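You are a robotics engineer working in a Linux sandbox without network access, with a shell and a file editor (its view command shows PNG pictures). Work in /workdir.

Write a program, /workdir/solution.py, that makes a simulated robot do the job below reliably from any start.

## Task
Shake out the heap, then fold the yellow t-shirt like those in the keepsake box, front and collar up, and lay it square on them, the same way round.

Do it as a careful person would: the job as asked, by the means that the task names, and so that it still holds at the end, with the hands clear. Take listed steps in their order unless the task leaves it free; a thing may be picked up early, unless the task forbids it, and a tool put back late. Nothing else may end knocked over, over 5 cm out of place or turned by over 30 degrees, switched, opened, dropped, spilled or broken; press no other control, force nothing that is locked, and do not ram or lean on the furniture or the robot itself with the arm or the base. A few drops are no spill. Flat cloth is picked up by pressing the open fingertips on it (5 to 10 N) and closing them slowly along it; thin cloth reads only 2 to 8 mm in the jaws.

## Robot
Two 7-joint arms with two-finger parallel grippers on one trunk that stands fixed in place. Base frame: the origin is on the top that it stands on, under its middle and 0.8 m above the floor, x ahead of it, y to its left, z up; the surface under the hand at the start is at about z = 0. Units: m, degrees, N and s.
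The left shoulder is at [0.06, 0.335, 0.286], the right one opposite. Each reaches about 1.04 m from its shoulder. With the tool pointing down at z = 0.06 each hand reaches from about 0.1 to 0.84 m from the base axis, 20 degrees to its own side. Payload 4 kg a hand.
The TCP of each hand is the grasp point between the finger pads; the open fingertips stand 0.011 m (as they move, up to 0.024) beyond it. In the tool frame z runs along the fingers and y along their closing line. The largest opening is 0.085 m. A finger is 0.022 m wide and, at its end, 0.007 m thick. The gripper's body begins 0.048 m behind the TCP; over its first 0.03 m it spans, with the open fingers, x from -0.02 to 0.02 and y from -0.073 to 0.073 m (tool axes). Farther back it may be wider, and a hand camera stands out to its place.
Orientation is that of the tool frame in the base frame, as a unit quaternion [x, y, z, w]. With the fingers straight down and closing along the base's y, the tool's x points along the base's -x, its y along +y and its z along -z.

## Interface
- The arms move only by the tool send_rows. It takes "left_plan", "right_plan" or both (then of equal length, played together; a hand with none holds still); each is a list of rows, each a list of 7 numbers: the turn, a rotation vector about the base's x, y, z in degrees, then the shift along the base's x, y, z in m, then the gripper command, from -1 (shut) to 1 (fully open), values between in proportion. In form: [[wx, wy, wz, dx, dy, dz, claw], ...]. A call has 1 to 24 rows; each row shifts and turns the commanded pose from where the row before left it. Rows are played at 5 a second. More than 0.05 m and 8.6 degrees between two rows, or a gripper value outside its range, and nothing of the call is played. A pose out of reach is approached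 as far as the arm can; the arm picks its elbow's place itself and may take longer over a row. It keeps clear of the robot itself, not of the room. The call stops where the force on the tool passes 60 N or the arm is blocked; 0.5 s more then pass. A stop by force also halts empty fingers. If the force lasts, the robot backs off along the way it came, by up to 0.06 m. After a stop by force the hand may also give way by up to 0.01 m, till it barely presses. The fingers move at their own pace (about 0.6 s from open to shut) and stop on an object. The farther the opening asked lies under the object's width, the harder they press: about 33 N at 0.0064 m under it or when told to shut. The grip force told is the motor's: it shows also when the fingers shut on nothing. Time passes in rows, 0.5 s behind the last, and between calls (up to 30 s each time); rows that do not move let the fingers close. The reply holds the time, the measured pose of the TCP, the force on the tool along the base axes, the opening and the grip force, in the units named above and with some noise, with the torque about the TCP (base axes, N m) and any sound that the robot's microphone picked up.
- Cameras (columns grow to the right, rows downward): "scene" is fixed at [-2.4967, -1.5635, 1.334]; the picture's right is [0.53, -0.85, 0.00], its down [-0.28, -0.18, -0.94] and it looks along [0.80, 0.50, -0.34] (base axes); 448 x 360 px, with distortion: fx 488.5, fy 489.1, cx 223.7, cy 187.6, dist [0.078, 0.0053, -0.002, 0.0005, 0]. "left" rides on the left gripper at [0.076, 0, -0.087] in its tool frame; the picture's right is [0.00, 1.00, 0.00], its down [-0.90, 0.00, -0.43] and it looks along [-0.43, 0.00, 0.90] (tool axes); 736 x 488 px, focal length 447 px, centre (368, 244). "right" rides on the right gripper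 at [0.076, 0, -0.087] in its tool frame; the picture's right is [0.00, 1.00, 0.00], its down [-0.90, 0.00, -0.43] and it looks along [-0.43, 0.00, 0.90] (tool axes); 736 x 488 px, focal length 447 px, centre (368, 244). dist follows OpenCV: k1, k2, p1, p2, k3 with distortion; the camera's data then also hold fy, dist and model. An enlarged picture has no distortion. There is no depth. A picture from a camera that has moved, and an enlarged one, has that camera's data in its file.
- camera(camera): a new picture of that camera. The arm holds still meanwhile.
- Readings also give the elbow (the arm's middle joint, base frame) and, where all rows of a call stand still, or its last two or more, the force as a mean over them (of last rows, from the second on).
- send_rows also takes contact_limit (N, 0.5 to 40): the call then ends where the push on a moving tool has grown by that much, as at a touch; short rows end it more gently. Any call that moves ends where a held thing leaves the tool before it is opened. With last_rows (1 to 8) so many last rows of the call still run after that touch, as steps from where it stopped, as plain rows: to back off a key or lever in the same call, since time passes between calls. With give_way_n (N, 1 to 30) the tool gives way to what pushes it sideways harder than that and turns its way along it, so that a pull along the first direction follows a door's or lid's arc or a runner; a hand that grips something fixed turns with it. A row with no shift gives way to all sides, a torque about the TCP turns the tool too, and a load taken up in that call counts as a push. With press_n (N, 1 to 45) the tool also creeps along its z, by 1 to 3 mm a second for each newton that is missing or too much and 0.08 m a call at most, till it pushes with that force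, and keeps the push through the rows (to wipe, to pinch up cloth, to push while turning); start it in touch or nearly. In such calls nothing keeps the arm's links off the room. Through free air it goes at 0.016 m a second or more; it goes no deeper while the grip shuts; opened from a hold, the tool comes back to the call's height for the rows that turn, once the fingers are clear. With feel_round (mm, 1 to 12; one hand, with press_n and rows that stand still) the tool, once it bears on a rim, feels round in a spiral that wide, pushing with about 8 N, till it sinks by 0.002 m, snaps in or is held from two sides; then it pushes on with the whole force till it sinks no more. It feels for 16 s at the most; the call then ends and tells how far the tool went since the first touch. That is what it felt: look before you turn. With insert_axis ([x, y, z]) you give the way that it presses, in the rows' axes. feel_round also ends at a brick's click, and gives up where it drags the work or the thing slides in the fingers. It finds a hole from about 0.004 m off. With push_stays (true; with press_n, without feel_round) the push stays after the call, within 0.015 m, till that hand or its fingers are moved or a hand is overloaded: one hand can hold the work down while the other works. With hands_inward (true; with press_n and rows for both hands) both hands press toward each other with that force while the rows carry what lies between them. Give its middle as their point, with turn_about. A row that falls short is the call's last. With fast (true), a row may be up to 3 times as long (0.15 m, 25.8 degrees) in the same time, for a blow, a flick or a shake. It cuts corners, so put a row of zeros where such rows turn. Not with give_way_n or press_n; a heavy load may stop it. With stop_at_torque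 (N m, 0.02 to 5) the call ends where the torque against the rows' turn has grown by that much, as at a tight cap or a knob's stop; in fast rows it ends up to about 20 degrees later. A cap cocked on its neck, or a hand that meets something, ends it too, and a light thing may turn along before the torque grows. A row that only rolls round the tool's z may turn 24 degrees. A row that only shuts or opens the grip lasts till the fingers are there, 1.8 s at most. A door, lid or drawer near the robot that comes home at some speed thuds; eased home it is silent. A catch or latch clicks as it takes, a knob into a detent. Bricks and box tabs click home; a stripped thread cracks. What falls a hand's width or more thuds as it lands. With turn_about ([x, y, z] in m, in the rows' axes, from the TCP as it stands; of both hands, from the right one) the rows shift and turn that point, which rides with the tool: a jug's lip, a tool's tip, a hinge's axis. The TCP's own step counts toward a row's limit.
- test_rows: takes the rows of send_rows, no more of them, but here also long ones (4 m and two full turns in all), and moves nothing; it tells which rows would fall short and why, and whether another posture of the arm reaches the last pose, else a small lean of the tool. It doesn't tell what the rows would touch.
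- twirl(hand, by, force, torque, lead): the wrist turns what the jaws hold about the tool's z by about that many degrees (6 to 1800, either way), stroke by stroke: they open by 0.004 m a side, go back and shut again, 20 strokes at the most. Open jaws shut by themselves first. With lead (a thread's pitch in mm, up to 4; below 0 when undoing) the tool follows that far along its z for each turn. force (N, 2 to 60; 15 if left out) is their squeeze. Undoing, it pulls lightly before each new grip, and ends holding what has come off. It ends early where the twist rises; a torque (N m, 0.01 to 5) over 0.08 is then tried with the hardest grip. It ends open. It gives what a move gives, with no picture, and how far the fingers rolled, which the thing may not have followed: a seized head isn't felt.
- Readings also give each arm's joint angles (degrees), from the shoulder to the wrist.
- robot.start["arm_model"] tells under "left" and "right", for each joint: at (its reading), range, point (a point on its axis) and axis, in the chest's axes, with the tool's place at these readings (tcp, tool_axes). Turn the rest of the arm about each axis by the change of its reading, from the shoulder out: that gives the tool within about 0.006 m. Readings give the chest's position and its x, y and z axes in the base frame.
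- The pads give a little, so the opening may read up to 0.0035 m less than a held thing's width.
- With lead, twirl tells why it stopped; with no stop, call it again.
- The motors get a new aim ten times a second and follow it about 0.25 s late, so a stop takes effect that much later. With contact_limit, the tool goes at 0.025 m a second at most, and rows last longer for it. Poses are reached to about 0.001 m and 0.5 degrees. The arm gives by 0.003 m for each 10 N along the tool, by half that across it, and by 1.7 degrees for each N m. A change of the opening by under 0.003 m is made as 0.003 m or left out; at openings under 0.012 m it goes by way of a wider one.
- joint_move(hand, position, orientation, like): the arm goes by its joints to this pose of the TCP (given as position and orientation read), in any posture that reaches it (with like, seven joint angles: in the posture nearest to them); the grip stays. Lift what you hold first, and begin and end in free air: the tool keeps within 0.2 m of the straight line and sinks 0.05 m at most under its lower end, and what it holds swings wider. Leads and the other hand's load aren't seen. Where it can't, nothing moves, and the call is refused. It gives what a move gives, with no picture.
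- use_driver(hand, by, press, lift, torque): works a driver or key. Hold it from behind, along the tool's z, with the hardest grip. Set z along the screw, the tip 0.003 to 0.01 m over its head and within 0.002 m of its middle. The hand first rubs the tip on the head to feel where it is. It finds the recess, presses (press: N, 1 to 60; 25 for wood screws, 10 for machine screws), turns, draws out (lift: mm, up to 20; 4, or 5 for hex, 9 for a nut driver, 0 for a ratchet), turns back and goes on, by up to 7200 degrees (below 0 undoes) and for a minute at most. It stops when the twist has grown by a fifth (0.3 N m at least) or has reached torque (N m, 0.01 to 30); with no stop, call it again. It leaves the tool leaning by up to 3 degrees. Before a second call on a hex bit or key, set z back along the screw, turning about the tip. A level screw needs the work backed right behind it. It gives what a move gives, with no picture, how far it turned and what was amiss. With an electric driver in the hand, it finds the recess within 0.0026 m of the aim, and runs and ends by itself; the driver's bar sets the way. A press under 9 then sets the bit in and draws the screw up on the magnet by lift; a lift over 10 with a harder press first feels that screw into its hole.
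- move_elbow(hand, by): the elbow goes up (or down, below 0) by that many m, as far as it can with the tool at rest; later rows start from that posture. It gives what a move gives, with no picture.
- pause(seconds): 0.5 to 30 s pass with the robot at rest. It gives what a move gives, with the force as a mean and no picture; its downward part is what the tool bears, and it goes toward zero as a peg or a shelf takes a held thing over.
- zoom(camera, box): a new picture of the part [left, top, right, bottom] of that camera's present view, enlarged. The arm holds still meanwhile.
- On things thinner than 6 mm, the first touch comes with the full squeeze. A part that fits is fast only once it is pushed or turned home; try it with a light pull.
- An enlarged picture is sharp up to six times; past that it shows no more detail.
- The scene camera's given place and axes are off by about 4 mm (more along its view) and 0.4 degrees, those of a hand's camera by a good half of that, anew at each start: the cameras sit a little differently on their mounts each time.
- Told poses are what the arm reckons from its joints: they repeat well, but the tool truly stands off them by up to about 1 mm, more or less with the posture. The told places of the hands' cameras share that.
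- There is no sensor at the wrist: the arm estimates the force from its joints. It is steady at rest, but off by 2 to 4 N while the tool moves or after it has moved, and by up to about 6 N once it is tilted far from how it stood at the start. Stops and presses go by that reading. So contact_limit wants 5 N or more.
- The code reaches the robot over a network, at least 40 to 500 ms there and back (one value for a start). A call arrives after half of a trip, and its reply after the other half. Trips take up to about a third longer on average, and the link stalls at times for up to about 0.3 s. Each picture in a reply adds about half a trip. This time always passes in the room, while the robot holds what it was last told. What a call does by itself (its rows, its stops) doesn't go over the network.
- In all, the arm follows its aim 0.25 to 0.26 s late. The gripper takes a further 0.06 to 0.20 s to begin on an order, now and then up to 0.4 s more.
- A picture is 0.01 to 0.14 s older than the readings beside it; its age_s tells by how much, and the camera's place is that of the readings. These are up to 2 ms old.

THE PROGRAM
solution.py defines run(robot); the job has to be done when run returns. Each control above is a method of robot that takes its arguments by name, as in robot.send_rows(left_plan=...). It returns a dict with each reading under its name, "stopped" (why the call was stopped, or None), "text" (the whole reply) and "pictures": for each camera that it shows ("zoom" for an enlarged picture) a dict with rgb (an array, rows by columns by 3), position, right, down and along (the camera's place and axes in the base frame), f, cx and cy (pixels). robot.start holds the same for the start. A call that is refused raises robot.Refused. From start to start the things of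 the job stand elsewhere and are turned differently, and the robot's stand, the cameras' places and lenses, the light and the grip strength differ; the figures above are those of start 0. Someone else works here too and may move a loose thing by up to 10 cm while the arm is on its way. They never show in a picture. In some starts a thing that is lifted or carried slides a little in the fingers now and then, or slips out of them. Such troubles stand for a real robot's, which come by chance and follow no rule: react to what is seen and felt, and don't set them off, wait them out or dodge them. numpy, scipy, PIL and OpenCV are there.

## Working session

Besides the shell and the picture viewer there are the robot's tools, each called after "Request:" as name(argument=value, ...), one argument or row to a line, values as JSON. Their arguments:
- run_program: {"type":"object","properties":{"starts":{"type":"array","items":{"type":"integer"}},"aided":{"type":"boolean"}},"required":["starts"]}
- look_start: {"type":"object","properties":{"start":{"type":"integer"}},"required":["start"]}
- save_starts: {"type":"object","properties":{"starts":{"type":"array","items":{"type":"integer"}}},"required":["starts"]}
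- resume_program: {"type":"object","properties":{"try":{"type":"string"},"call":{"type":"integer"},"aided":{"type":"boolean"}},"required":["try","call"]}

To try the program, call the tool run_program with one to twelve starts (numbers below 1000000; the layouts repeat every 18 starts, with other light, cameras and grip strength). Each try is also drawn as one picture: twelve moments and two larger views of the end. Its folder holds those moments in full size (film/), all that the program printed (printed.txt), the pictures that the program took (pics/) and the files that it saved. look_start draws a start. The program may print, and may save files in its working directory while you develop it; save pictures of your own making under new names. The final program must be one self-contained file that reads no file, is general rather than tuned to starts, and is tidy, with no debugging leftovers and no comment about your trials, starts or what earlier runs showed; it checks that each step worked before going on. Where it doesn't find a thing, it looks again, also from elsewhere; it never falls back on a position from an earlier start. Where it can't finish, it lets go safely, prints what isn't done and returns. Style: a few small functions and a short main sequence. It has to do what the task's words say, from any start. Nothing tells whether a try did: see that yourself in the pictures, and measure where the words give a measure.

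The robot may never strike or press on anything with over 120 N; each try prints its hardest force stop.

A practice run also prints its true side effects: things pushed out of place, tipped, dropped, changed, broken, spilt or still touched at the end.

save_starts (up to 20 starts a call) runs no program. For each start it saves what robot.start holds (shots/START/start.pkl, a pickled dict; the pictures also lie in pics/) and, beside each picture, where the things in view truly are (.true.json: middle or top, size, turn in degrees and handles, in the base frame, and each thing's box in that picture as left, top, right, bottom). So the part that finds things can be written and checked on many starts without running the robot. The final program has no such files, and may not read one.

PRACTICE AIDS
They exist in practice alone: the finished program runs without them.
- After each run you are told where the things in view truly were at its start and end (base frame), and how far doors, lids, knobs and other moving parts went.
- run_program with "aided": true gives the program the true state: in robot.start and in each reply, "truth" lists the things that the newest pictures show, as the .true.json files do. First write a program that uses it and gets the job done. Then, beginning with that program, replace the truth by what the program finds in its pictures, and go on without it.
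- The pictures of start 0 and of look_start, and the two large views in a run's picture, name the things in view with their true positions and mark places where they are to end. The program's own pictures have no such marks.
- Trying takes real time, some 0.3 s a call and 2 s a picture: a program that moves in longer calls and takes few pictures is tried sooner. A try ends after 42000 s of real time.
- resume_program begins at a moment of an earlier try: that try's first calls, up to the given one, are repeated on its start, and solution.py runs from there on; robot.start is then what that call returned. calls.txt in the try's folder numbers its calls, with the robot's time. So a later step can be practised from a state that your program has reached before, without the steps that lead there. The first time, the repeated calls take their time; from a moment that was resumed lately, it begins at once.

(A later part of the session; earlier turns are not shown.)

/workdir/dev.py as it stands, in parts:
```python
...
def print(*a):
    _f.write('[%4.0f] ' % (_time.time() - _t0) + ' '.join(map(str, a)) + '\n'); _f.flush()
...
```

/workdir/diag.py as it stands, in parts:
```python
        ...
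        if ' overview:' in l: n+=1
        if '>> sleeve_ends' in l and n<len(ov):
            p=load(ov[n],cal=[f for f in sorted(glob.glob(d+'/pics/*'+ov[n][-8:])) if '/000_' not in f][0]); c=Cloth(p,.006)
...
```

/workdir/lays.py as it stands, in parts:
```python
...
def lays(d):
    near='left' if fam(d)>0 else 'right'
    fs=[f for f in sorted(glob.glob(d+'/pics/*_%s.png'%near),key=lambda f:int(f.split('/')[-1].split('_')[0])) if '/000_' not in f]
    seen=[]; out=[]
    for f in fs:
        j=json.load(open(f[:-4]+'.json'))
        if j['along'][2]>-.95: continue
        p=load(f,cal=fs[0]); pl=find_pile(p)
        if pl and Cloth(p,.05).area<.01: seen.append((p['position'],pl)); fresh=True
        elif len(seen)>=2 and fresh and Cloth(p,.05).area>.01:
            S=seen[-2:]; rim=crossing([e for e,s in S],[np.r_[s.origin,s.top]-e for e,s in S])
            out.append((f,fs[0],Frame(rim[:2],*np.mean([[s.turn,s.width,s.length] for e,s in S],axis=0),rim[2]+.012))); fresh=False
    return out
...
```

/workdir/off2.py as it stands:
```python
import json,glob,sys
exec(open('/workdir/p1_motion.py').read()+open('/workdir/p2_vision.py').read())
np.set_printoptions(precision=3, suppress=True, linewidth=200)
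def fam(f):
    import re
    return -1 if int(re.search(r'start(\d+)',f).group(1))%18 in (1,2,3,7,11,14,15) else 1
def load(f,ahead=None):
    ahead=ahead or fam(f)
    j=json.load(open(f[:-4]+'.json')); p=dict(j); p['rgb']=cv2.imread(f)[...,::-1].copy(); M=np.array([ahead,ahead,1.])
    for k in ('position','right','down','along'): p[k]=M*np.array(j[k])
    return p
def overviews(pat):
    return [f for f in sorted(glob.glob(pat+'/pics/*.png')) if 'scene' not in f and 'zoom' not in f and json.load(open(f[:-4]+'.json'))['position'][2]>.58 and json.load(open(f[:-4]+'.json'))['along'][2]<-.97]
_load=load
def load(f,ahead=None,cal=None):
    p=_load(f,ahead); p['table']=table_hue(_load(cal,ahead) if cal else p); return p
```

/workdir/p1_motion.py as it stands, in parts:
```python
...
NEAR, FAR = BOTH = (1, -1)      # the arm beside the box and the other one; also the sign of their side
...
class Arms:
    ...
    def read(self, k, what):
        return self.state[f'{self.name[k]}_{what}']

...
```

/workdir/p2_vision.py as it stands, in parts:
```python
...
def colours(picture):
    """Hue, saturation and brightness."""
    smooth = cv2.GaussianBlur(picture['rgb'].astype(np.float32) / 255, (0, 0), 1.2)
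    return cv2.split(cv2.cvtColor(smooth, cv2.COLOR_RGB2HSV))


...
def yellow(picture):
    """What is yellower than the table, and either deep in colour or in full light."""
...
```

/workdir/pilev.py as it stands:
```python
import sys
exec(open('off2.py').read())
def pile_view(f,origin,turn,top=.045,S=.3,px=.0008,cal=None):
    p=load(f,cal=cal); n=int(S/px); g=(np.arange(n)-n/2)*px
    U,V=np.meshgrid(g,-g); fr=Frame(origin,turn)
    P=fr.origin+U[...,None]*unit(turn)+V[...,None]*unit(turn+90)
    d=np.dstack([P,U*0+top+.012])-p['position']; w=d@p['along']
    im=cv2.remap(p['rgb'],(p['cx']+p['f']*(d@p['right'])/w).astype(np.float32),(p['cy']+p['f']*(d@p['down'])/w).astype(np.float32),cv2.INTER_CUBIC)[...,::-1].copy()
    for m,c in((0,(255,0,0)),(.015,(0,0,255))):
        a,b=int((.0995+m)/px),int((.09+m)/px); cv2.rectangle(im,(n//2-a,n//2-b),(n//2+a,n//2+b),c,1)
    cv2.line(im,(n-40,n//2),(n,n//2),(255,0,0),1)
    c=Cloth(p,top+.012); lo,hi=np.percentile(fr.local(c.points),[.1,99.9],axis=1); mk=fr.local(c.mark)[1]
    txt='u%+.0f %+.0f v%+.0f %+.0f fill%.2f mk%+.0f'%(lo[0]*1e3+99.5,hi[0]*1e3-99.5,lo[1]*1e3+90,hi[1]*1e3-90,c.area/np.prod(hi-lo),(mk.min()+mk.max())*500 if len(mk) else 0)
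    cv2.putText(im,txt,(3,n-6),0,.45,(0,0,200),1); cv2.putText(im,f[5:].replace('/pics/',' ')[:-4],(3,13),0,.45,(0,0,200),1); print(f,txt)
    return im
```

View /workdir/my/a.png

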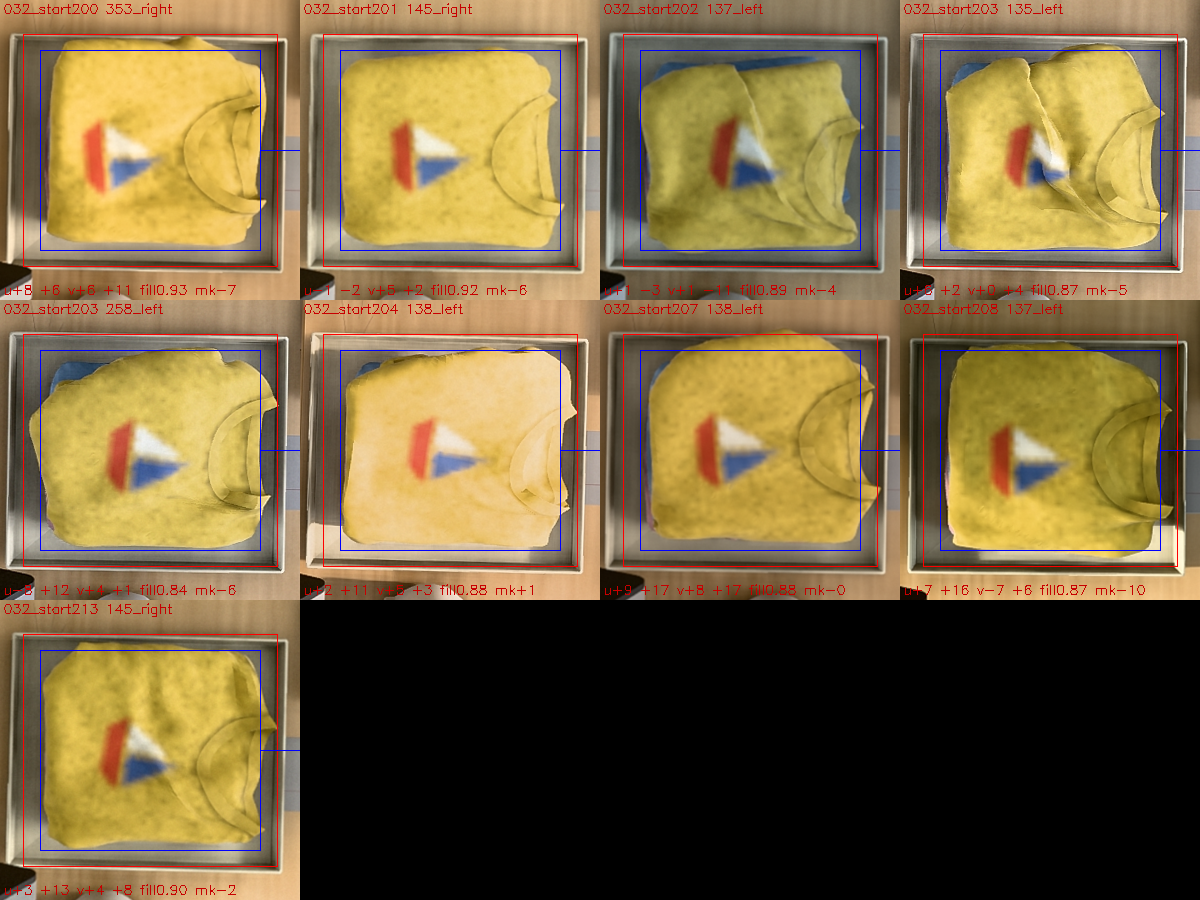

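```bash
cd /workdir; cat > gaps.py <<'E'
import sys,glob,re
for d in [x for a in sys.argv[1:] for x in sorted(glob.glob('runs/'+a))]:
    L=open(d+'/log.txt').read().split('\n'); on=False
    for l in L:
        if '>> measure_pile' in l: on=True; s=d[5:].replace('start','')
        elif on and '>> jaws 0 ' in l: s+=' P'+' '.join('%s%.0f/%.0fN'%('NF'[a=='-1'],float(b)*1e4,float(c)) for a,b,c in re.findall(r'\((-?1), ([\d.]+), ([-\d.]+)\)',l))
        elif on and re.match(r'\[ *\d+\] pinch',l) and ' P' not in s: s+=' press'+'/'.join('%.0f'%float(f.split()[-1]) for f in re.findall(r'F\[([^\]]*)\]',l))
        elif on and re.match(r'\[ *\d+\] carry',l): s+=' | '+' '.join('%.0f'%(float(g)*1e4) for g in re.findall(r'gap([\d.]+)',l))
        elif on and '>> fault' in l: print(s,l.split('fault')[1]); on=False
E
python3 gaps.py '026*' '027*' '029*' '032*'; python3 - <<'E'
import glob,cv2,numpy as np,re
ims=[]
for s in (201,213,202,203,204,207,208,209,205,200):
    d=f'runs/032_start{s}'; L=open(d+'/log.txt').read(); i=L.index('>> measure_pile'); t=float(re.search(r'overview:\d+ t ([\d.]+)',L[i:]).group(1))
    f=min(glob.glob(d+'/top*.png'),key=lambda f:abs(int(f[-8:-4])-t)); im=cv2.imread(f); ys,xs=np.nonzero((im[...,0]<.55*im[...,1])&(im[...,1]>.85*im[...,2]))
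    im=im[:240,85:235]; im=cv2.resize(im,None,fx=1.7,fy=1.7); cv2.putText(im,str(s),(2,14),0,.5,(0,0,255)); ims.append(im)
cv2.imwrite('my/a.png',np.vstack([np.hstack(ims[:5]),np.hstack(ims[5:])]))
E
```

```text
026_0 press12/11 PN65/8N F65/11N | 60 48 | 60 48 | 60 43  None
026_10 press11/9 PN53/8N F66/7N | 49 38 | 49 38 | 49 38  it is not square on the pile
027_1 press9/11 PN33/7N F68/9N PN59/15N | 33 59 | 33 59 | 33 55  None
027_11 press9/10 PN45/9N F67/10N | 45 25 | 45 25 | 45 25  it is not square on the pile
027_13 press10/9 PN75/11N F85/7N | 67 65 | 67 40 | 67 35  None
027_3 press12/5 PN35/12N F72/2N PN45/16N | 40 35 | 40 35 | 40 35  None
027_7 press10/7 PN53/9N F46/9N PF68/13N | 30 49 | 30 49 | 30 46  None
027_9 press8/11 PN45/8N F73/9N | 39 64 | 39 59 | 39 53  its front does not show
029_112 press11/10 PN43/7N F80/9N | 43 48 | 43 48 | 41 48  None
029_114 press11/6 PN65/10N F80/4N | 60 41 | 60 41 | 60 36  None
029_115 press13/7 PN60/8N F60/3N | 53 47 | 53 45 | 25 45  None
029_116 press8/6 PN73/6N F44/5N PF65/9N | 31 57 | 31 57 | 31 57  it is not square on the pile
029_117 press8/8 PN85/6N F64/8N | 40 52 | 40 48 | 40 48  None
029_119 press9/9 PN71/9N F75/9N | 68 61 | 68 54 | 65 54  None
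029_122 press10/9 PN61/11N F32/7N PF76/12N | 47 40 | 47 40 | 47 40  it is not square on the pile
032_200 press11/10 PN68/10N F61/8N | 65 44 | 65 44 | 65 44  its collar is not in the middle
032_201 press11/9 PN84/9N F76/6N | 48 72 | 48 68 | 48 48  None
032_202 press10/8 PN79/9N F76/6N | 40 61 | 40 61 | 40 58  it is creased
032_203 press9/8 PN61/8N F65/6N | 46 49 | 46 49 | 46 46  it is creased
032_203 press7/11 PN46/7N F65/9N | 46 46 | 46 46 | 46 42  it is not the shape of the others
032_204 press10/10 PN40/5N F64/5N | 40 52 | 40 48 | 36 48  it is creased
032_205 press12/7 PN84/12N F28/7N PF28/11N PF31/17N | 31 31 | 31 31 | 31 31  it is creased
032_207 press12/10 PN37/8N F69/7N | 37 60 | 37 60 | 37 48  it is not square on the pile
032_208 press9/10 PN60/7N F72/8N | 60 64 | 60 60 | 60 60  it is not square on the pile
032_209 press14/10 PN31/7N F41/11N PF48/14N | 31 41 | 31 41 | 31 41  it is not the shape of the others
032_213 press13/8 PN62/10N F62/6N | 59 51 | 59 35 | 59 35  None
```

View /workdir/my/a.png

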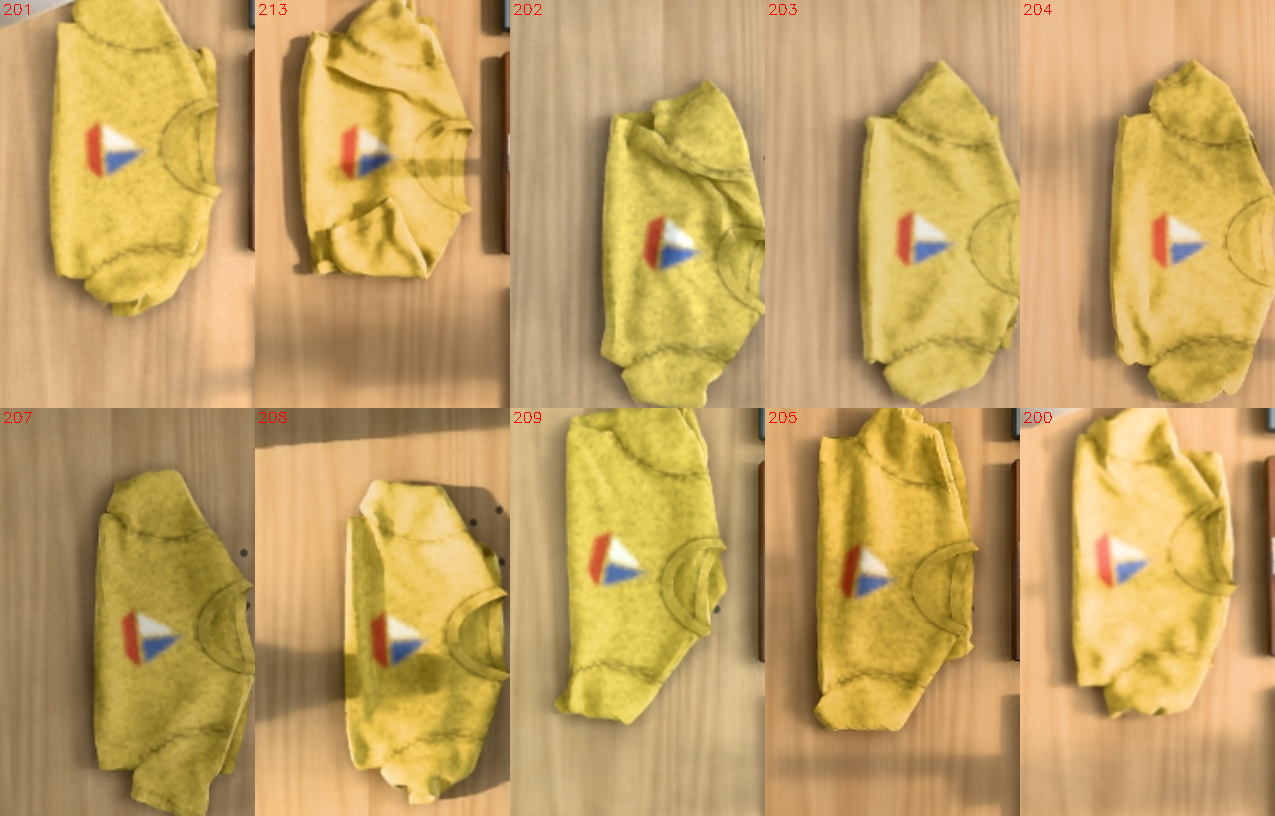

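```bash
cd /workdir; cat > diag2.py <<'E'
# the view after each diagonal lay (with the sleeve picks) and the one after the sleeve lay
exec(open('off2.py').read())
import re
def top(p):
    X,Y=np.meshgrid(np.arange(165)*.003+.02,.33-np.arange(165)*.003); dd=np.dstack([X,Y,X*0+.005])-p['position']; w=dd@p['along']
    return cv2.remap(cv2.GaussianBlur(p['rgb'],(0,0),.7),(p['cx']+p['f']*(dd@p['right'])/w).astype(np.float32),(p['cy']+p['f']*(dd@p['down'])/w).astype(np.float32),cv2.INTER_LINEAR)[...,::-1].copy()
ims=[]; skip=int(sys.argv[1])
for d in [x for a in sys.argv[2:] for x in sorted(glob.glob('runs/'+a))]:
    L=open(d+'/log.txt').read().split('\n'); ov=sorted(overviews(d),key=lambda f:int(f.split('/')[-1].split('_')[0])); n=-1; m=0
    for i,l in enumerate(L):
        if ' overview:' in l: n+=1
        if '>> sleeve_ends' in l and n+1<len(ov):
            m+=1
            if m<=skip and not d.endswith('200'): continue
            im=top(load(ov[n]))
            for e,c in zip(re.findall(r'array\(\[([^\]]*)\]',l),((255,0,0),(0,0,255))):
                e=[float(x) for x in e.split(',')]; cv2.circle(im,(int((e[0]-.02)/.003),int((.33-e[1])/.003)),3,c,-1)
            cv2.putText(im,d.split('start')[1]+':%d'%m,(2,11),0,.4,(0,0,200)); ims.append(np.pad(np.hstack([im,top(load(ov[n+1]))]),((0,3),(0,8),(0,0))))
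n=4; ims+=[ims[0]*0]*(-len(ims)%n)
cv2.imwrite('my/a.png',np.vstack([np.hstack(ims[i:i+n]) for i in range(0,len(ims),n)]))
E
python3 diag2.py 1 '032*'
```

```text
(no output)
```

View /workdir/my/a.png

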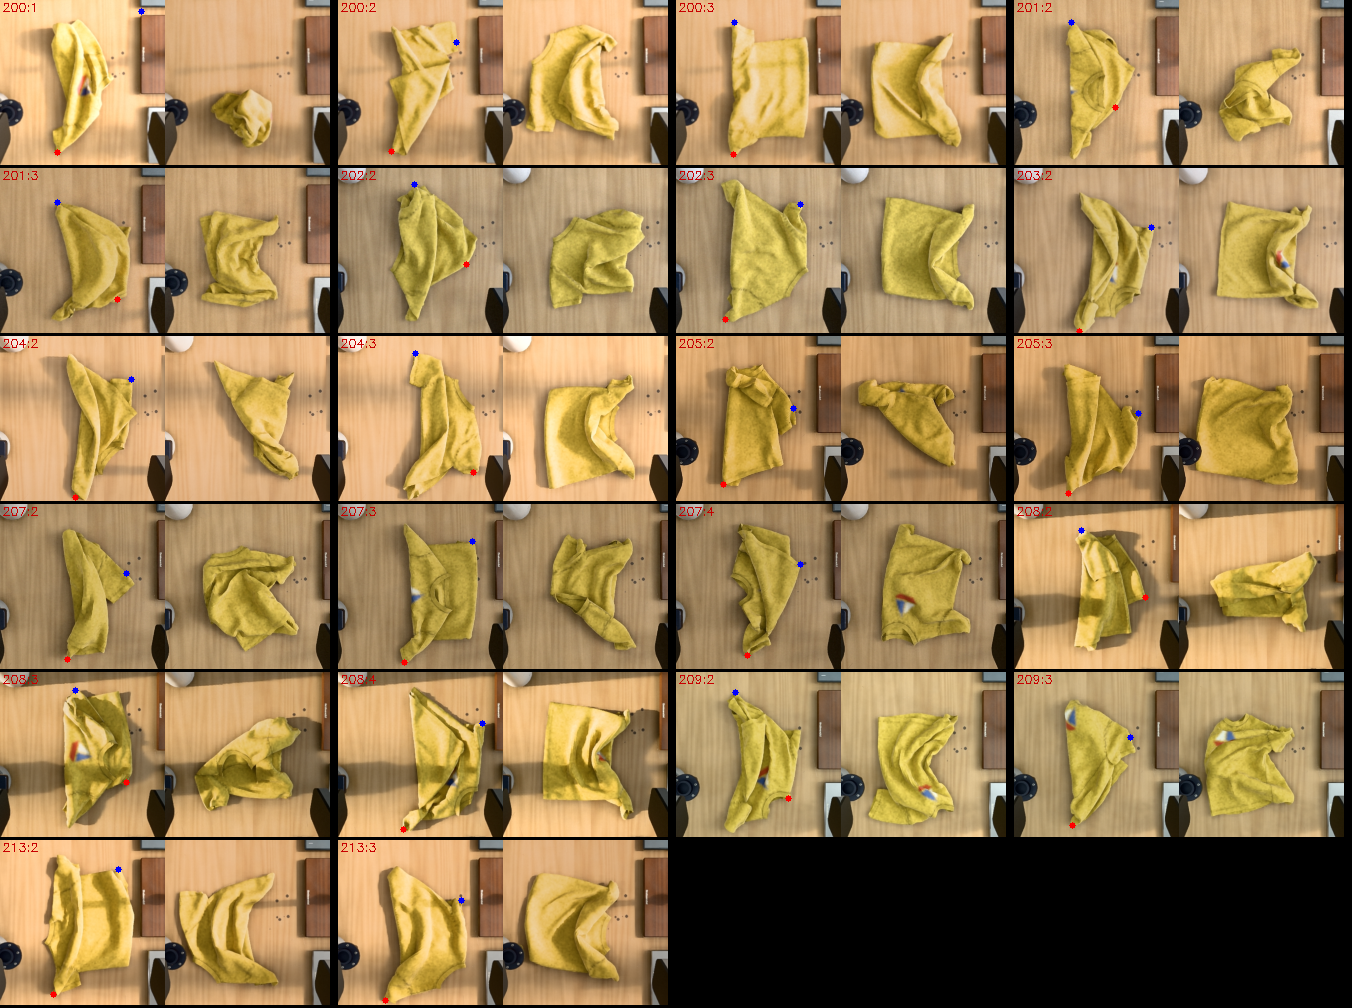

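```bash
cd /workdir
python3 - <<'E'
exec(open('off2.py').read())
ims=[]
def top(p,m=None):
    X,Y=np.meshgrid(np.arange(165)*.003+.02,.33-np.arange(165)*.003); dd=np.dstack([X,Y,X*0+.005])-p['position']; w=dd@p['along']
    return cv2.remap(p['rgb'] if m is None else m,(p['cx']+p['f']*(dd@p['right'])/w).astype(np.float32),(p['cy']+p['f']*(dd@p['down'])/w).astype(np.float32),cv2.INTER_LINEAR)[...,::-1].copy()
for s in (0,3,7,10,13,14):
    ov=overviews(f'runs/026_start{s}'); ims+= [top(load(f)) for f in ov[2:4]]
row=np.vstack([np.hstack(ims[:6]),np.hstack(ims[6:])])
d='runs/032_start200'; f=overviews(d)[2]; cal=[x for x in sorted(glob.glob(d+'/pics/*'+f[-8:])) if '/000_' not in x][0]; p=load(f,cal=cal); print(p['table'],load(f)['table'])
m=yellow(p); a=p['rgb'][...,::-1].copy(); b=a.copy(); b[m]=(255,0,0); h,s,v=colours(p)
for y,x in ((100,430),(150,470),(240,400),(300,380),(60,300),(400,500),(200,250)): print((y,x),p['rgb'][y,x],round(float(h[y,x]),1),round(float(s[y,x]),2),round(float(v[y,x]),2),m[y,x])
cv2.imwrite('my/a.png',np.vstack([row,cv2.resize(np.hstack([a,b]),(990,328))]))
E
```

```text
31.328356 33.879356
(100, 430) [254 224 170] 38.3 0.33 1.0 True
(150, 470) [255 207 144] 33.4 0.44 1.0 False
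(240, 400) [184 141  42] 42.5 0.77 0.72 True
(300, 380) [199 158  47] 44.0 0.76 0.78 True
(60, 300) [255 225 172] 38.5 0.33 1.0 True
(400, 500) [186 149 102] 32.7 0.45 0.74 False
(200, 250) [243 193 135] 32.0 0.45 0.95 False
```

View /workdir/my/a.png

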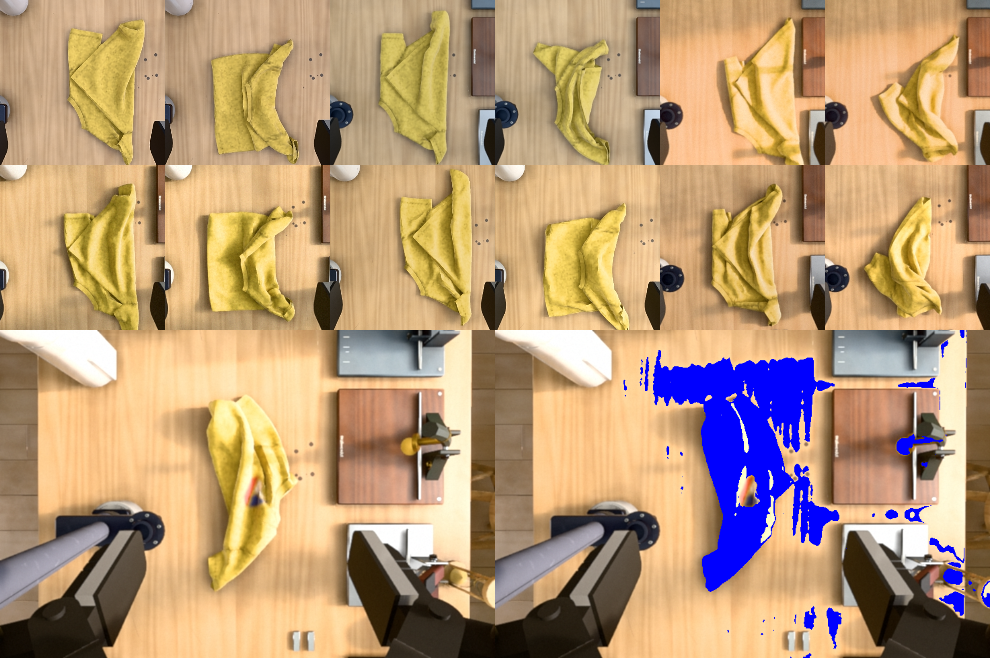

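```bash
cd /workdir && ls && cat mk2.sh && cat p1_motion.py
```

```text
chk.py
crease.py
d0.py
d1.py
d2.py
dev.py
diag.py
diag2.py
e1.py
e10.py
e11.py
e12.py
e13.py
e14.py
e15.py
e16.py
e17.py
e18.py
e19.py
e2.py
e20.py
e3.py
e4.py
e5.py
e6.py
e7.py
e8.py
e9.py
edges.py
finals.py
gaps.py
kin.py
lays.py
lg.sh
lib.py
lowchk.py
lowv.py
mk.sh
mk2.sh
mont.py
my
off.py
off2.py
p1_motion.py
p2_vision.py
p3_steps.py
pics
pilev.py
post.py
runs
shots
solution.py
start0
sumr.sh
tops.py
view.py
#!/bin/bash
cat p1_motion.py p2_vision.py p3_steps.py > solution.py
if [ -n "$1" ]; then cat dev.py "$@" >> solution.py; fi
python3 -c "import ast;ast.parse(open('solution.py').read())"
"""Shake out the yellow t-shirt, fold it like those in the keepsake box and lay it on them.

All places are in the work frame: the base frame, turned half round if need be, so that the box is on
the left (+y) and the free table lies ahead (+x). A pose is [x, y, z, heading, lean x, lean y] of the
shut fingertips: the jaws close square to the heading, and the lean tilts the fingers from straight down.
"""
import cv2
import numpy as np
from scipy.spatial.transform import Rotation

NEAR, FAR = BOTH = (1, -1)      # the arm beside the box and the other one; also the sign of their side
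TIP = .0235                     # from the TCP to the shut fingertips
OPEN = .085
HELD = .001                     # the least jaw gap with cloth in it
HOME = {1: [10, 15, 0, 95, 0, 70, -10], -1: [0, -15, -160, 90, 0, 75, 0]}     # joint angles, by the way the robot faces
THIN = .009                     # the widest jaw gap on a single corner of the shirt
PATIENCE = 1300                 # no step is begun later than this many seconds


class Failed(Exception):
    """A step did not work."""


def unit(degrees):
    return np.array([np.cos(np.radians(degrees)), np.sin(np.radians(degrees))])


def bearing(v):
    return np.degrees(np.arctan2(v[1], v[0]))


def wrap(angle, period=360):
    return (angle + period / 2) % period - period / 2


def norm(v):
    return np.linalg.norm(v, axis=-1)


def pose(x, y, z, heading=0., lean=(0., 0.)):
    return np.array([x, y, z, heading, *lean], float)


def attitude(p):
    return Rotation.from_rotvec([p[5], -p[4], 0], degrees=True) * Rotation.from_euler('xz', [180, p[3]], degrees=True)


def moved(p, up=0., back=0.):
    """The pose raised, and drawn back along the fingers."""
    return np.r_[p[:3] + [0, 0, up] - attitude(p).apply([0, 0, back]), p[3:]]


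def eye_pose(eye, heading, pitch=0.):
    """The pose that has the hand's camera at eye, looking down and by pitch toward the heading."""
    p = pose(0, 0, 0, heading, unit(heading) * (25.5 + pitch))
    p[:3] = np.array(eye) - attitude(p).apply([.076, 0, -.087 - TIP])
    return p


# ---------------------------------------------------------------- the arms

class Arms:
    """Both arms and their cameras, in the work frame."""

    def __init__(self, robot):
        self.robot, self.state = robot, dict(robot.start)
        self.face(1)
        self.gap = {k: OPEN for k in BOTH}
        self.table_hue = {}

    def face(self, ahead):
        self.ahead = ahead
        self.flip = np.array([ahead, ahead, 1.])
        self.name = {k: 'left' if k * ahead > 0 else 'right' for k in BOTH}
        self.shoulder = {k: np.array([.06 * ahead, .33 * k, .286]) for k in BOTH}

    def read(self, k, what):
        return self.state[f'{self.name[k]}_{what}']

    def holds(self, k):
        return self.gap[k] == 0 and self.read(k, 'finger_gap') > HELD

    def pose(self, k):
        """The present pose, with the heading counted the way the wrist is wound."""
        turn = Rotation.from_matrix(np.diag(self.flip)) * Rotation.from_quat(self.read(k, 'orientation'))
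        z = turn.apply([0, 0, 1])
        lean = unit(bearing(z)) * np.degrees(np.arctan2(norm(z[:2]), -z[2]))
        x = (Rotation.from_rotvec([-lean[1], lean[0], 0], degrees=True) * turn).apply([1, 0, 0])
        tip = self.flip * self.read(k, 'position') + TIP * z
        wound = bearing(tip - .33 * z - self.shoulder[k]) - self.read(k, 'joint angles')[6] * k * self.ahead
        return pose(*tip, wound + wrap(bearing(x) - wound), lean)

    def roomy(self, k, p, level_jaws=True):
        """The pose, leaned just enough to keep the wrist away from its own shoulder."""
        p, out = p.copy(), unit(bearing(p[:3] - self.shoulder[k]))
        if level_jaws:
            out = unit(p[3]) * np.sign(unit(p[3]) @ out)
        for _ in range(50):
            if norm(moved(p, back=.33)[:3] - self.shoulder[k]) < .27:
                p[4:] -= out
        return p

    def rows(self, plans, **options):
        """Play rows of [turn, shift, jaw gap]; return why they were stopped, if they were."""
        for i in range(0, len(next(iter(plans.values()))), 24):
            args = {self.name[k] + '_plan': [[*(self.flip * r[:3]).tolist(), *(self.flip * r[3:6]).tolist(), float(2 * r[6] / OPEN - 1)]
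                                             for r in plan[i:i + 24]] for k, plan in plans.items()}
            self.state.update(self.robot.send_rows(**args, **options))
            if self.state['stopped']:
                return self.state['stopped']

    def path(self, *ways, step=.045, sure=True, **options):
        """Move through the given {arm: pose}; if sure, fail unless the last is reached with all that was held."""
        now = {k: self.pose(k) for k in ways[0]}
        plans, held = {k: [] for k in now}, [k for k in BOTH if self.holds(k)]
        for goal in ways:
            change = [(norm((moved(goal[k], back=TIP) - moved(now[k], back=TIP))[:3]), goal[k] - now[k]) for k in now]
            n = int(np.ceil(max(max(far / step, (abs(d[3]) + norm(d[4:])) / 7.5, 1) for far, d in change)))
            for k in now:
                line = [moved(p, back=TIP) for p in np.linspace(now[k], goal[k], n + 1)]
                plans[k] += [np.r_[(attitude(q) * attitude(p).inv()).as_rotvec(degrees=True), (q - p)[:3], self.gap[k]]
                             for p, q in zip(line, line[1:])]
            now = goal
        stopped = self.rows(plans, **options)
        for k in now:
            if self.read(k, 'elbow')[2] < .22:
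                self.state.update(self.robot.move_elbow(hand=self.name[k], by=.15))
        if sure and not all(self.holds(k) for k in held):
            raise Failed('the shirt slipped out of a hand')
        if sure and max(norm((self.pose(k) - now[k])[:3]) for k in now) > .015:
            raise Failed(f'a move fell short ({stopped or "out of reach"})')

    def shake(self, hands, height, times=2):
        beat = np.zeros((4, 7))
        beat[0, 5], beat[2, 5] = height, -height
        self.rows({k: np.tile(beat, (times, 1)) for k in hands}, fast=True)
        if not all(self.holds(k) for k in hands):
            raise Failed('the shirt was shaken out of a hand')

    def jaws(self, hands, gap, n=5, on_top=False):
        """Bring the jaws to gap over n rows; on_top keeps the fingertips at their level meanwhile."""
        plans = {}
        for k in hands:
            gaps = np.r_[np.linspace(self.gap[k], gap, n + 1), gap]
            rise = np.diff([tip_drop(self.pose(k), g) * on_top for g in gaps])
            rock = [1.2 * (-1) ** i * (i < n // 2 * 2) for i in range(n + 1)]       # rows that move keep their pace
            plans[k] = [np.array([0, 0, w, 0, 0, dz, g]) for w, dz, g in zip(rock, rise, gaps[1:])]
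            self.gap[k] = gap
        self.rows(plans)

    def look(self, k):
        picture = dict(self.robot.camera(camera=self.name[k])['pictures'][self.name[k]])
        for key in ('position', 'right', 'down', 'along'):
            picture[key] = self.flip * picture[key]
        picture['table'] = self.table_hue.setdefault(self.name[k], table_hue(picture))
        return picture

    def posture(self, k, angles):
        """Go to these joint angles."""
        model = self.robot.start['arm_model'][self.name[k]]
        turn, shift = Rotation.identity(), np.array(self.robot.start['chest position'])
        for point, axis, by in zip(model['point'], model['axis'], np.subtract(angles, model['at'])):
            joint = Rotation.from_rotvec(np.array(axis) / norm(axis) * by, degrees=True)
            shift, turn = shift + turn.apply(point - joint.apply(point)), turn * joint
        tool = turn * Rotation.from_matrix(np.transpose(model['tool_axes']))
        self.state.update(self.robot.joint_move(hand=self.name[k], position=(turn.apply(model['tcp']) + shift).tolist(),
                                                orientation=tool.as_quat().tolist(), like=[float(a) for a in angles]))


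def tip_drop(p, gap):
    """How far the lowest edge of the fingers lies below the pose's point at this jaw gap."""
    z = .024 - .013 * (gap / OPEN) ** 2.2 - TIP
    return -attitude(p).apply([[x, y, z] for x in (-.011, .011) for y in (-gap / 2 - .004, gap / 2 + .004)])[:, 2].min()


def hover(arms, spots, gap):
    """Bring the hands over these poses, the jaws at gap."""
    arms.gap.update({k: gap for k in spots})
    arms.path({k: np.r_[p[:2] + .3 * (arms.pose(k) - p)[:2], p[2] + .14, p[3:]] for k, p in spots.items()},
              {k: moved(p, .04) for k, p in spots.items()})


def pinch(arms, spots, least=None):
    """Press the open fingertips on the cloth at these poses and shut them along it, until each has enough of it."""
    gap = max(arms.gap[k] for k in spots)
    for sink, share in ((.001, 1), (.0022, .8), (.003, 0)):
        arms.path(*[{k: moved(p, tip_drop(p, gap) + up) for k, p in spots.items()} for up in (.008, -sink)])
        arms.jaws(spots, 0, 6, on_top=True)
        spots = {k: p for k, p in spots.items() if arms.read(k, 'finger_gap') < HELD + (share * least[k] if least else 0)}
        if not spots:
            return
        arms.path({k: moved(arms.pose(k), .003) for k in spots}, sure=False)
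        arms.jaws(spots, gap, 2, on_top=True)
    raise Failed('the fingers did not get hold of the cloth')


def release(arms, hands, gap=.028):
    """Open a little and draw the fingers off the cloth."""
    here = {k: arms.pose(k) for k in hands}
    arms.gap.update({k: gap for k in hands})
    steps = ((0, .001), (0, .002), (0, .003), (.002, .014), (.005, .035), (.04, .08))
    arms.path(*[{k: moved(p, up, back) for k, p in here.items()} for up, back in steps], step=.03, sure=False)
```

```bash
cd /workdir && cat p2_vision.py
```

```text
# ---------------------------------------------------------------- seeing

class Frame:
    """A garment's place: u runs from the origin toward the collar, v to the left of that."""

    def __init__(self, origin, turn, width=0., length=0., top=0.):
        self.origin, self.turn = np.array(origin, float), turn
        self.width, self.length, self.top = width, length, top

    def at(self, u, v):
        return self.origin + unit(self.turn) * u + unit(self.turn + 90) * v

    def local(self, points):
        return (points - self.origin) @ unit(self.turn), (points - self.origin) @ unit(self.turn + 90)


def colours(picture):
    """Hue, saturation and brightness."""
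    smooth = cv2.GaussianBlur(picture['rgb'].astype(np.float32) / 255, (0, 0), 1.2)
    return cv2.split(cv2.cvtColor(smooth, cv2.COLOR_RGB2HSV))


def table_hue(picture):
    hue, saturation, value = colours(picture)
    wood = (hue > 15) & (hue < 50) & (saturation > .15) & (value > .2)
    return np.median(hue[wood & (value >= np.median(value[wood]))]) if wood.any() else 32.


def yellow(picture):
    """What is yellower than the table, and either deep in colour or in full light."""
    hue, saturation, value = colours(picture)
    hue = hue - picture['table']
    found = (hue > 2.2 + 6.5 * saturation) & (hue < 26.5) & (saturation > .26) & (value > .24)
    deep, bright = (np.median(np.r_[0, channel[found & (saturation > .4)]]) for channel in (saturation, value))
    return found & ((saturation > max(.33, .65 * deep)) | (value > 1.05 * bright))


def patches(mask, least=400):
    """The connected parts of a mask with their holes filled, the largest first."""
    mask = cv2.morphologyEx(mask.astype(np.uint8), cv2.MORPH_OPEN, np.ones((3, 3), np.uint8))
    outlines = sorted(cv2.findContours(mask, cv2.RETR_EXTERNAL, cv2.CHAIN_APPROX_SIMPLE)[0], key=cv2.contourArea, reverse=True)
    return [cv2.drawContours(np.zeros_like(mask), [c], 0, 1, -1) > 0 for c in outlines if cv2.contourArea(c) > least]


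def rays(picture, mask):
    row, column = np.nonzero(mask)
    return (picture['along'] + np.outer((column - picture['cx']) / picture['f'], picture['right'])
            + np.outer((row - picture['cy']) / picture['f'], picture['down']))


def on_level(picture, mask, z):
    """Where the mask's pixels lie if they are at height z."""
    d = rays(picture, mask)
    return picture['position'][:2] + d[:, :2] * (z - picture['position'][2]) / d[:, 2:]


def pixel_area(picture, z):
    return ((picture['position'][2] - z) / picture['f']) ** 2


def crossing(eyes, directions):
    """The point nearest to all these lines of sight."""
    across = [np.eye(3) - np.outer(d, d) / (d @ d) for d in directions]
    return np.linalg.solve(sum(across), sum(a @ eye for a, eye in zip(across, eyes)))


class Cloth:
    """The yellow shirt as seen from above: the points that it covers, and those of the print on its front."""

    def __init__(self, picture, z):
        hue, saturation, value = colours(picture)
        found = patches(yellow(picture))
        whole = found[0] if found else np.zeros(hue.shape, bool)
        coloured = ((abs(hue - picture['table'] - 10) > 22) | (saturation < .2)) & (value > .25)
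        self.points, self.mark = on_level(picture, whole, z), on_level(picture, whole & coloured, z)
        self.cell = pixel_area(picture, z)
        self.area = self.cell * len(self.points)
        self.front_up = self.cell * len(self.mark) > 6e-4


def extent(along, across, at, half=.004):
    """The least and greatest of 'along' among the points where 'across' is near 'at'."""
    cut = along[abs(across - at) < half]
    if not len(cut):
        raise Failed('the shirt does not have the expected shape')
    return np.array([cut.min(), cut.max()])


def straight(x, y):
    """The angle and height of the long line that most of the points lie on."""
    i, j = np.triu_indices(len(x), len(x) * 2 // 3)
    rise = (y[j] - y[i]) / (x[j] - x[i])
    height = y[i] - rise * x[i]
    best = np.minimum(abs(y - height[:, None] - np.outer(rise, x)), .004).sum(1).argmin()
    return np.degrees(np.arctan(rise[best])), height[best]


def near_edge(cloth, turn):
    """The frame on the middle of the cloth's straight edge that faces away from about this direction."""
    frame = Frame(cloth.points.mean(0), turn)
    for _ in range(2):
        u, v = frame.local(cloth.points)
        low, high = extent(v, u, np.percentile(u, 1) + .04)
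        places = np.linspace(low + .02, high - .02, 25)
        angle, edge = straight(places, np.array([extent(u, v, x)[0] for x in places]))
        frame = Frame(frame.at(edge, 0), frame.turn - angle)
    u, v = frame.local(cloth.points)
    sides = extent(v, u, .018)
    return Frame(frame.at(0, sides.mean()), frame.turn, np.ptp(sides), u.max())


def squarest_end(cloth, turns, depth):
    """Of the cloth's ends that face away from these directions, the squarest: its fill, width and direction."""
    def band(turn):
        u, v = Frame((0, 0), turn).local(cloth.points)
        v = v[u < np.percentile(u, .5) + depth]
        return cloth.cell * len(v) / (np.ptp(v) * depth), np.ptp(v), turn
    return max(map(band, turns))


def find_hem(cloth, pile, depth=.1):
    """The shirt's frame on the middle of its hem, if the hem end lies open toward the robot."""
    fill, width, turn = squarest_end(cloth, range(-40, 41, 2), depth)
    if fill < .85 or not 1.45 < width / pile.width < 1.95:
        return None
    frame = near_edge(cloth, turn)
    u, v = frame.local(cloth.points)
    sides = np.median([extent(v, u, x) for x in np.arange(.03, depth, .01)], axis=0)
    return Frame(frame.at(0, sides.mean()), frame.turn, np.ptp(sides), frame.length)


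def lies_flat(cloth, shirt):
    """Whether the body lies at its full length and width, with the collar in line with the hem."""
    if shirt.length < 1.22 * shirt.width:
        return False
    u, v = shirt.local(cloth.points)
    waist, collar = extent(v, u, .42 * shirt.length), extent(v, u, shirt.length - .022)
    return np.ptp(waist) > .93 * shirt.width and abs(collar.mean() - waist.mean()) < .03


def inside(cloth, wish, radius=.03):
    """A point well within the cloth, near the wished one."""
    nearest = cloth.points[norm(cloth.points - wish).argmin()]
    return cloth.points[norm(cloth.points - nearest) < radius].mean(0)


def sleeve_ends(cloth, pile):
    """The ends of both sleeves of a shirt that was laid by two far corners.

    If the hem lies along the far side, these corners were the sleeves. Else they were a sleeve and a hem
    corner, and the deepest bay on the far side is the armpit between that corner and the free sleeve.
    """
    points = cloth.points[::5]
    hull = cv2.convexHull(points.astype(np.float32))[:, 0]
    ends = [hull[np.argmax(hull @ [-.5, k])] for k in BOTH]
    aside = (hull - ends[0]) @ unit(bearing(ends[1] - ends[0]) + 90)
    if aside.max() < .1:
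        raise Failed('the shirt did not open')
    fill, width, _ = squarest_end(cloth, range(164, 197, 2), .02)
    if fill * width > 1.64 * pile.width:
        return dict(zip(BOTH, ends))

    def bay(i):
        depth = max(norm(points - p).min() for p in np.linspace(hull[i - 1], hull[i], 12))
        return depth * (max(aside[i - 1], aside[i]) > .08), i - (aside[i - 1] > aside[i])
    cuff = hull[max(map(bay, range(len(hull))))[1]]
    other = max(ends, key=lambda end: norm(end - cuff))
    cuff = max(hull[norm(hull - cuff) < .05], key=lambda p: norm(p - other))
    return dict(zip(BOTH, sorted([cuff, other], key=lambda p: -p[1])))


def lowest_point(pictures, hook):
    """The lowest end of the shirt that hangs from hook, if it shows in these two views side by side."""
    eyes = [p['position'] for p in pictures]
    forward = np.r_[unit(bearing(eyes[1] - eyes[0]) + 90), 0]
    forward *= np.sign((hook - eyes[0]) @ forward)
    bottoms = []
    for picture, eye in zip(pictures, eyes):
        found = [patch for patch in patches(yellow(picture)) if patch[0].any() and patch[40].any()]
        if not found:
            return None
        d = rays(picture, found[0])
        d *= ((hook - eye) @ forward) / (d @ forward)[:, None]
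        bottoms.append(d[d[:, 2] < d[:, 2].min() + .015])
    side = np.sign(sum(2 * np.median(b[:, 0]) - b[:, 0].min() - b[:, 0].max() for b in bottoms))      # of two ends, the fuller
    return crossing(eyes, [b[side * b[:, 0] > (side * b[:, 0]).max() - .04].mean(0) for b in bottoms])


def pile_colour(picture):
    hue, saturation, value = colours(picture)
    return saturation * ((hue > 150) & (hue < 280) & (value > .25))


def find_pile(picture, z=.035):
    """The frame on the middle of the folded shirt in the box: a coloured oblong with the neck's notch at one end."""
    colour = pile_colour(picture)
    for least in (.32, .26, .2, .15, .1):
        for core in patches(colour > least, 8000):
            patch = max(patches(colour > .6 * np.median(colour[core])), key=lambda p: (p & core).sum())
            points = on_level(picture, patch, z)
            middle, size, angle = cv2.minAreaRect(points.astype(np.float32))
            cut_off = patch[[0, -1]].any() or patch[:, [0, -1]].any()
            if cut_off or not .14 < min(size) <= max(size) < .25 or len(points) * pixel_area(picture, z) < .85 * np.prod(size):
                continue
            ends = [Frame(middle, wrap(angle + t)) for t in (0, 90, 180, 270)]
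            notch = [np.dot([extent(*end.local(points), v)[1] for v in (-.04, 0, .04)], [.5, -1, .5]) for end in ends]
            if max(notch) > .003:
                collar = ends[np.argmax(notch)]
                length, width = np.ptp(collar.local(points), axis=1)
                return Frame(middle, collar.turn, width, length, z)


def free_limit(picture):
    """How far ahead the table is free."""
    hue, saturation, _ = colours(picture)
    bare = (abs(hue - picture['table'] - 11) < 15) & (saturation > .2)
    x, y = on_level(picture, ~bare, .008).T
    counts, edges = np.histogram(x[(y > .05) & (y < .3)], np.arange(.3, .6, .005))
    taken = counts * pixel_area(picture, 0) > .4 * .25 * .005
    return edges[np.argmax(taken)] if taken.any() else edges[-1]


def roughness(picture, pile):
    """How sharply the brightness steps along lines across the plain part of the folded shirt, as it does at a crease."""
    size = pixel_area(picture, pile.top) ** .5
    plain = cv2.distanceTransform(yellow(picture).astype(np.uint8), cv2.DIST_L2, 3) * size > .011
    light, steps = np.log(picture['rgb'][..., :2].mean(2) + 5), []
    for turn in range(0, 180, 10):
        along, across = Frame((0, 0), turn).local(np.mgrid[-20:21, -20:21].T * size)
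        kernel = across * np.exp(-(across / .0016) ** 2 - (along / .012) ** 2)
        steps.append(abs(cv2.filter2D(light, -1, 2 * kernel / abs(kernel).sum()))[plain])
    u, v = pile.local(on_level(picture, plain, pile.top))
    return np.percentile(np.max(steps, axis=0)[u < .05 * (abs(v) > .068)], 99)


def fault(picture, pile):
    """What is wrong with the folded shirt on the pile, if anything."""
    cloth = Cloth(picture, pile.top + .012)
    if not cloth.front_up:
        return 'its front does not show'
    size = np.array([pile.length, pile.width]) + .008
    low, high = np.percentile(pile.local(cloth.points), [.1, 99.9], axis=1)
    beyond = np.r_[high - size / 2, -low - size / 2]
    uncovered = sum(p.sum() for p in patches(pile_colour(picture) > .22, 1500)) * pixel_area(picture, pile.top)
    if beyond.max() > .014 or beyond.min() < -.019 or uncovered > .07 * np.prod(size):
        return 'it is not square on the pile'
    if abs(high - low - size).max() > .02 or cloth.area < .86 * np.prod(high - low):
        return 'it is not the shape of the others'
    across = pile.local(cloth.mark)[1]
    if abs(across.min() + across.max() - low[1] - high[1]) / 2 > .015:
        return 'its collar is not in the middle'
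    if roughness(picture, pile) > .1:
        return 'it is creased'
```

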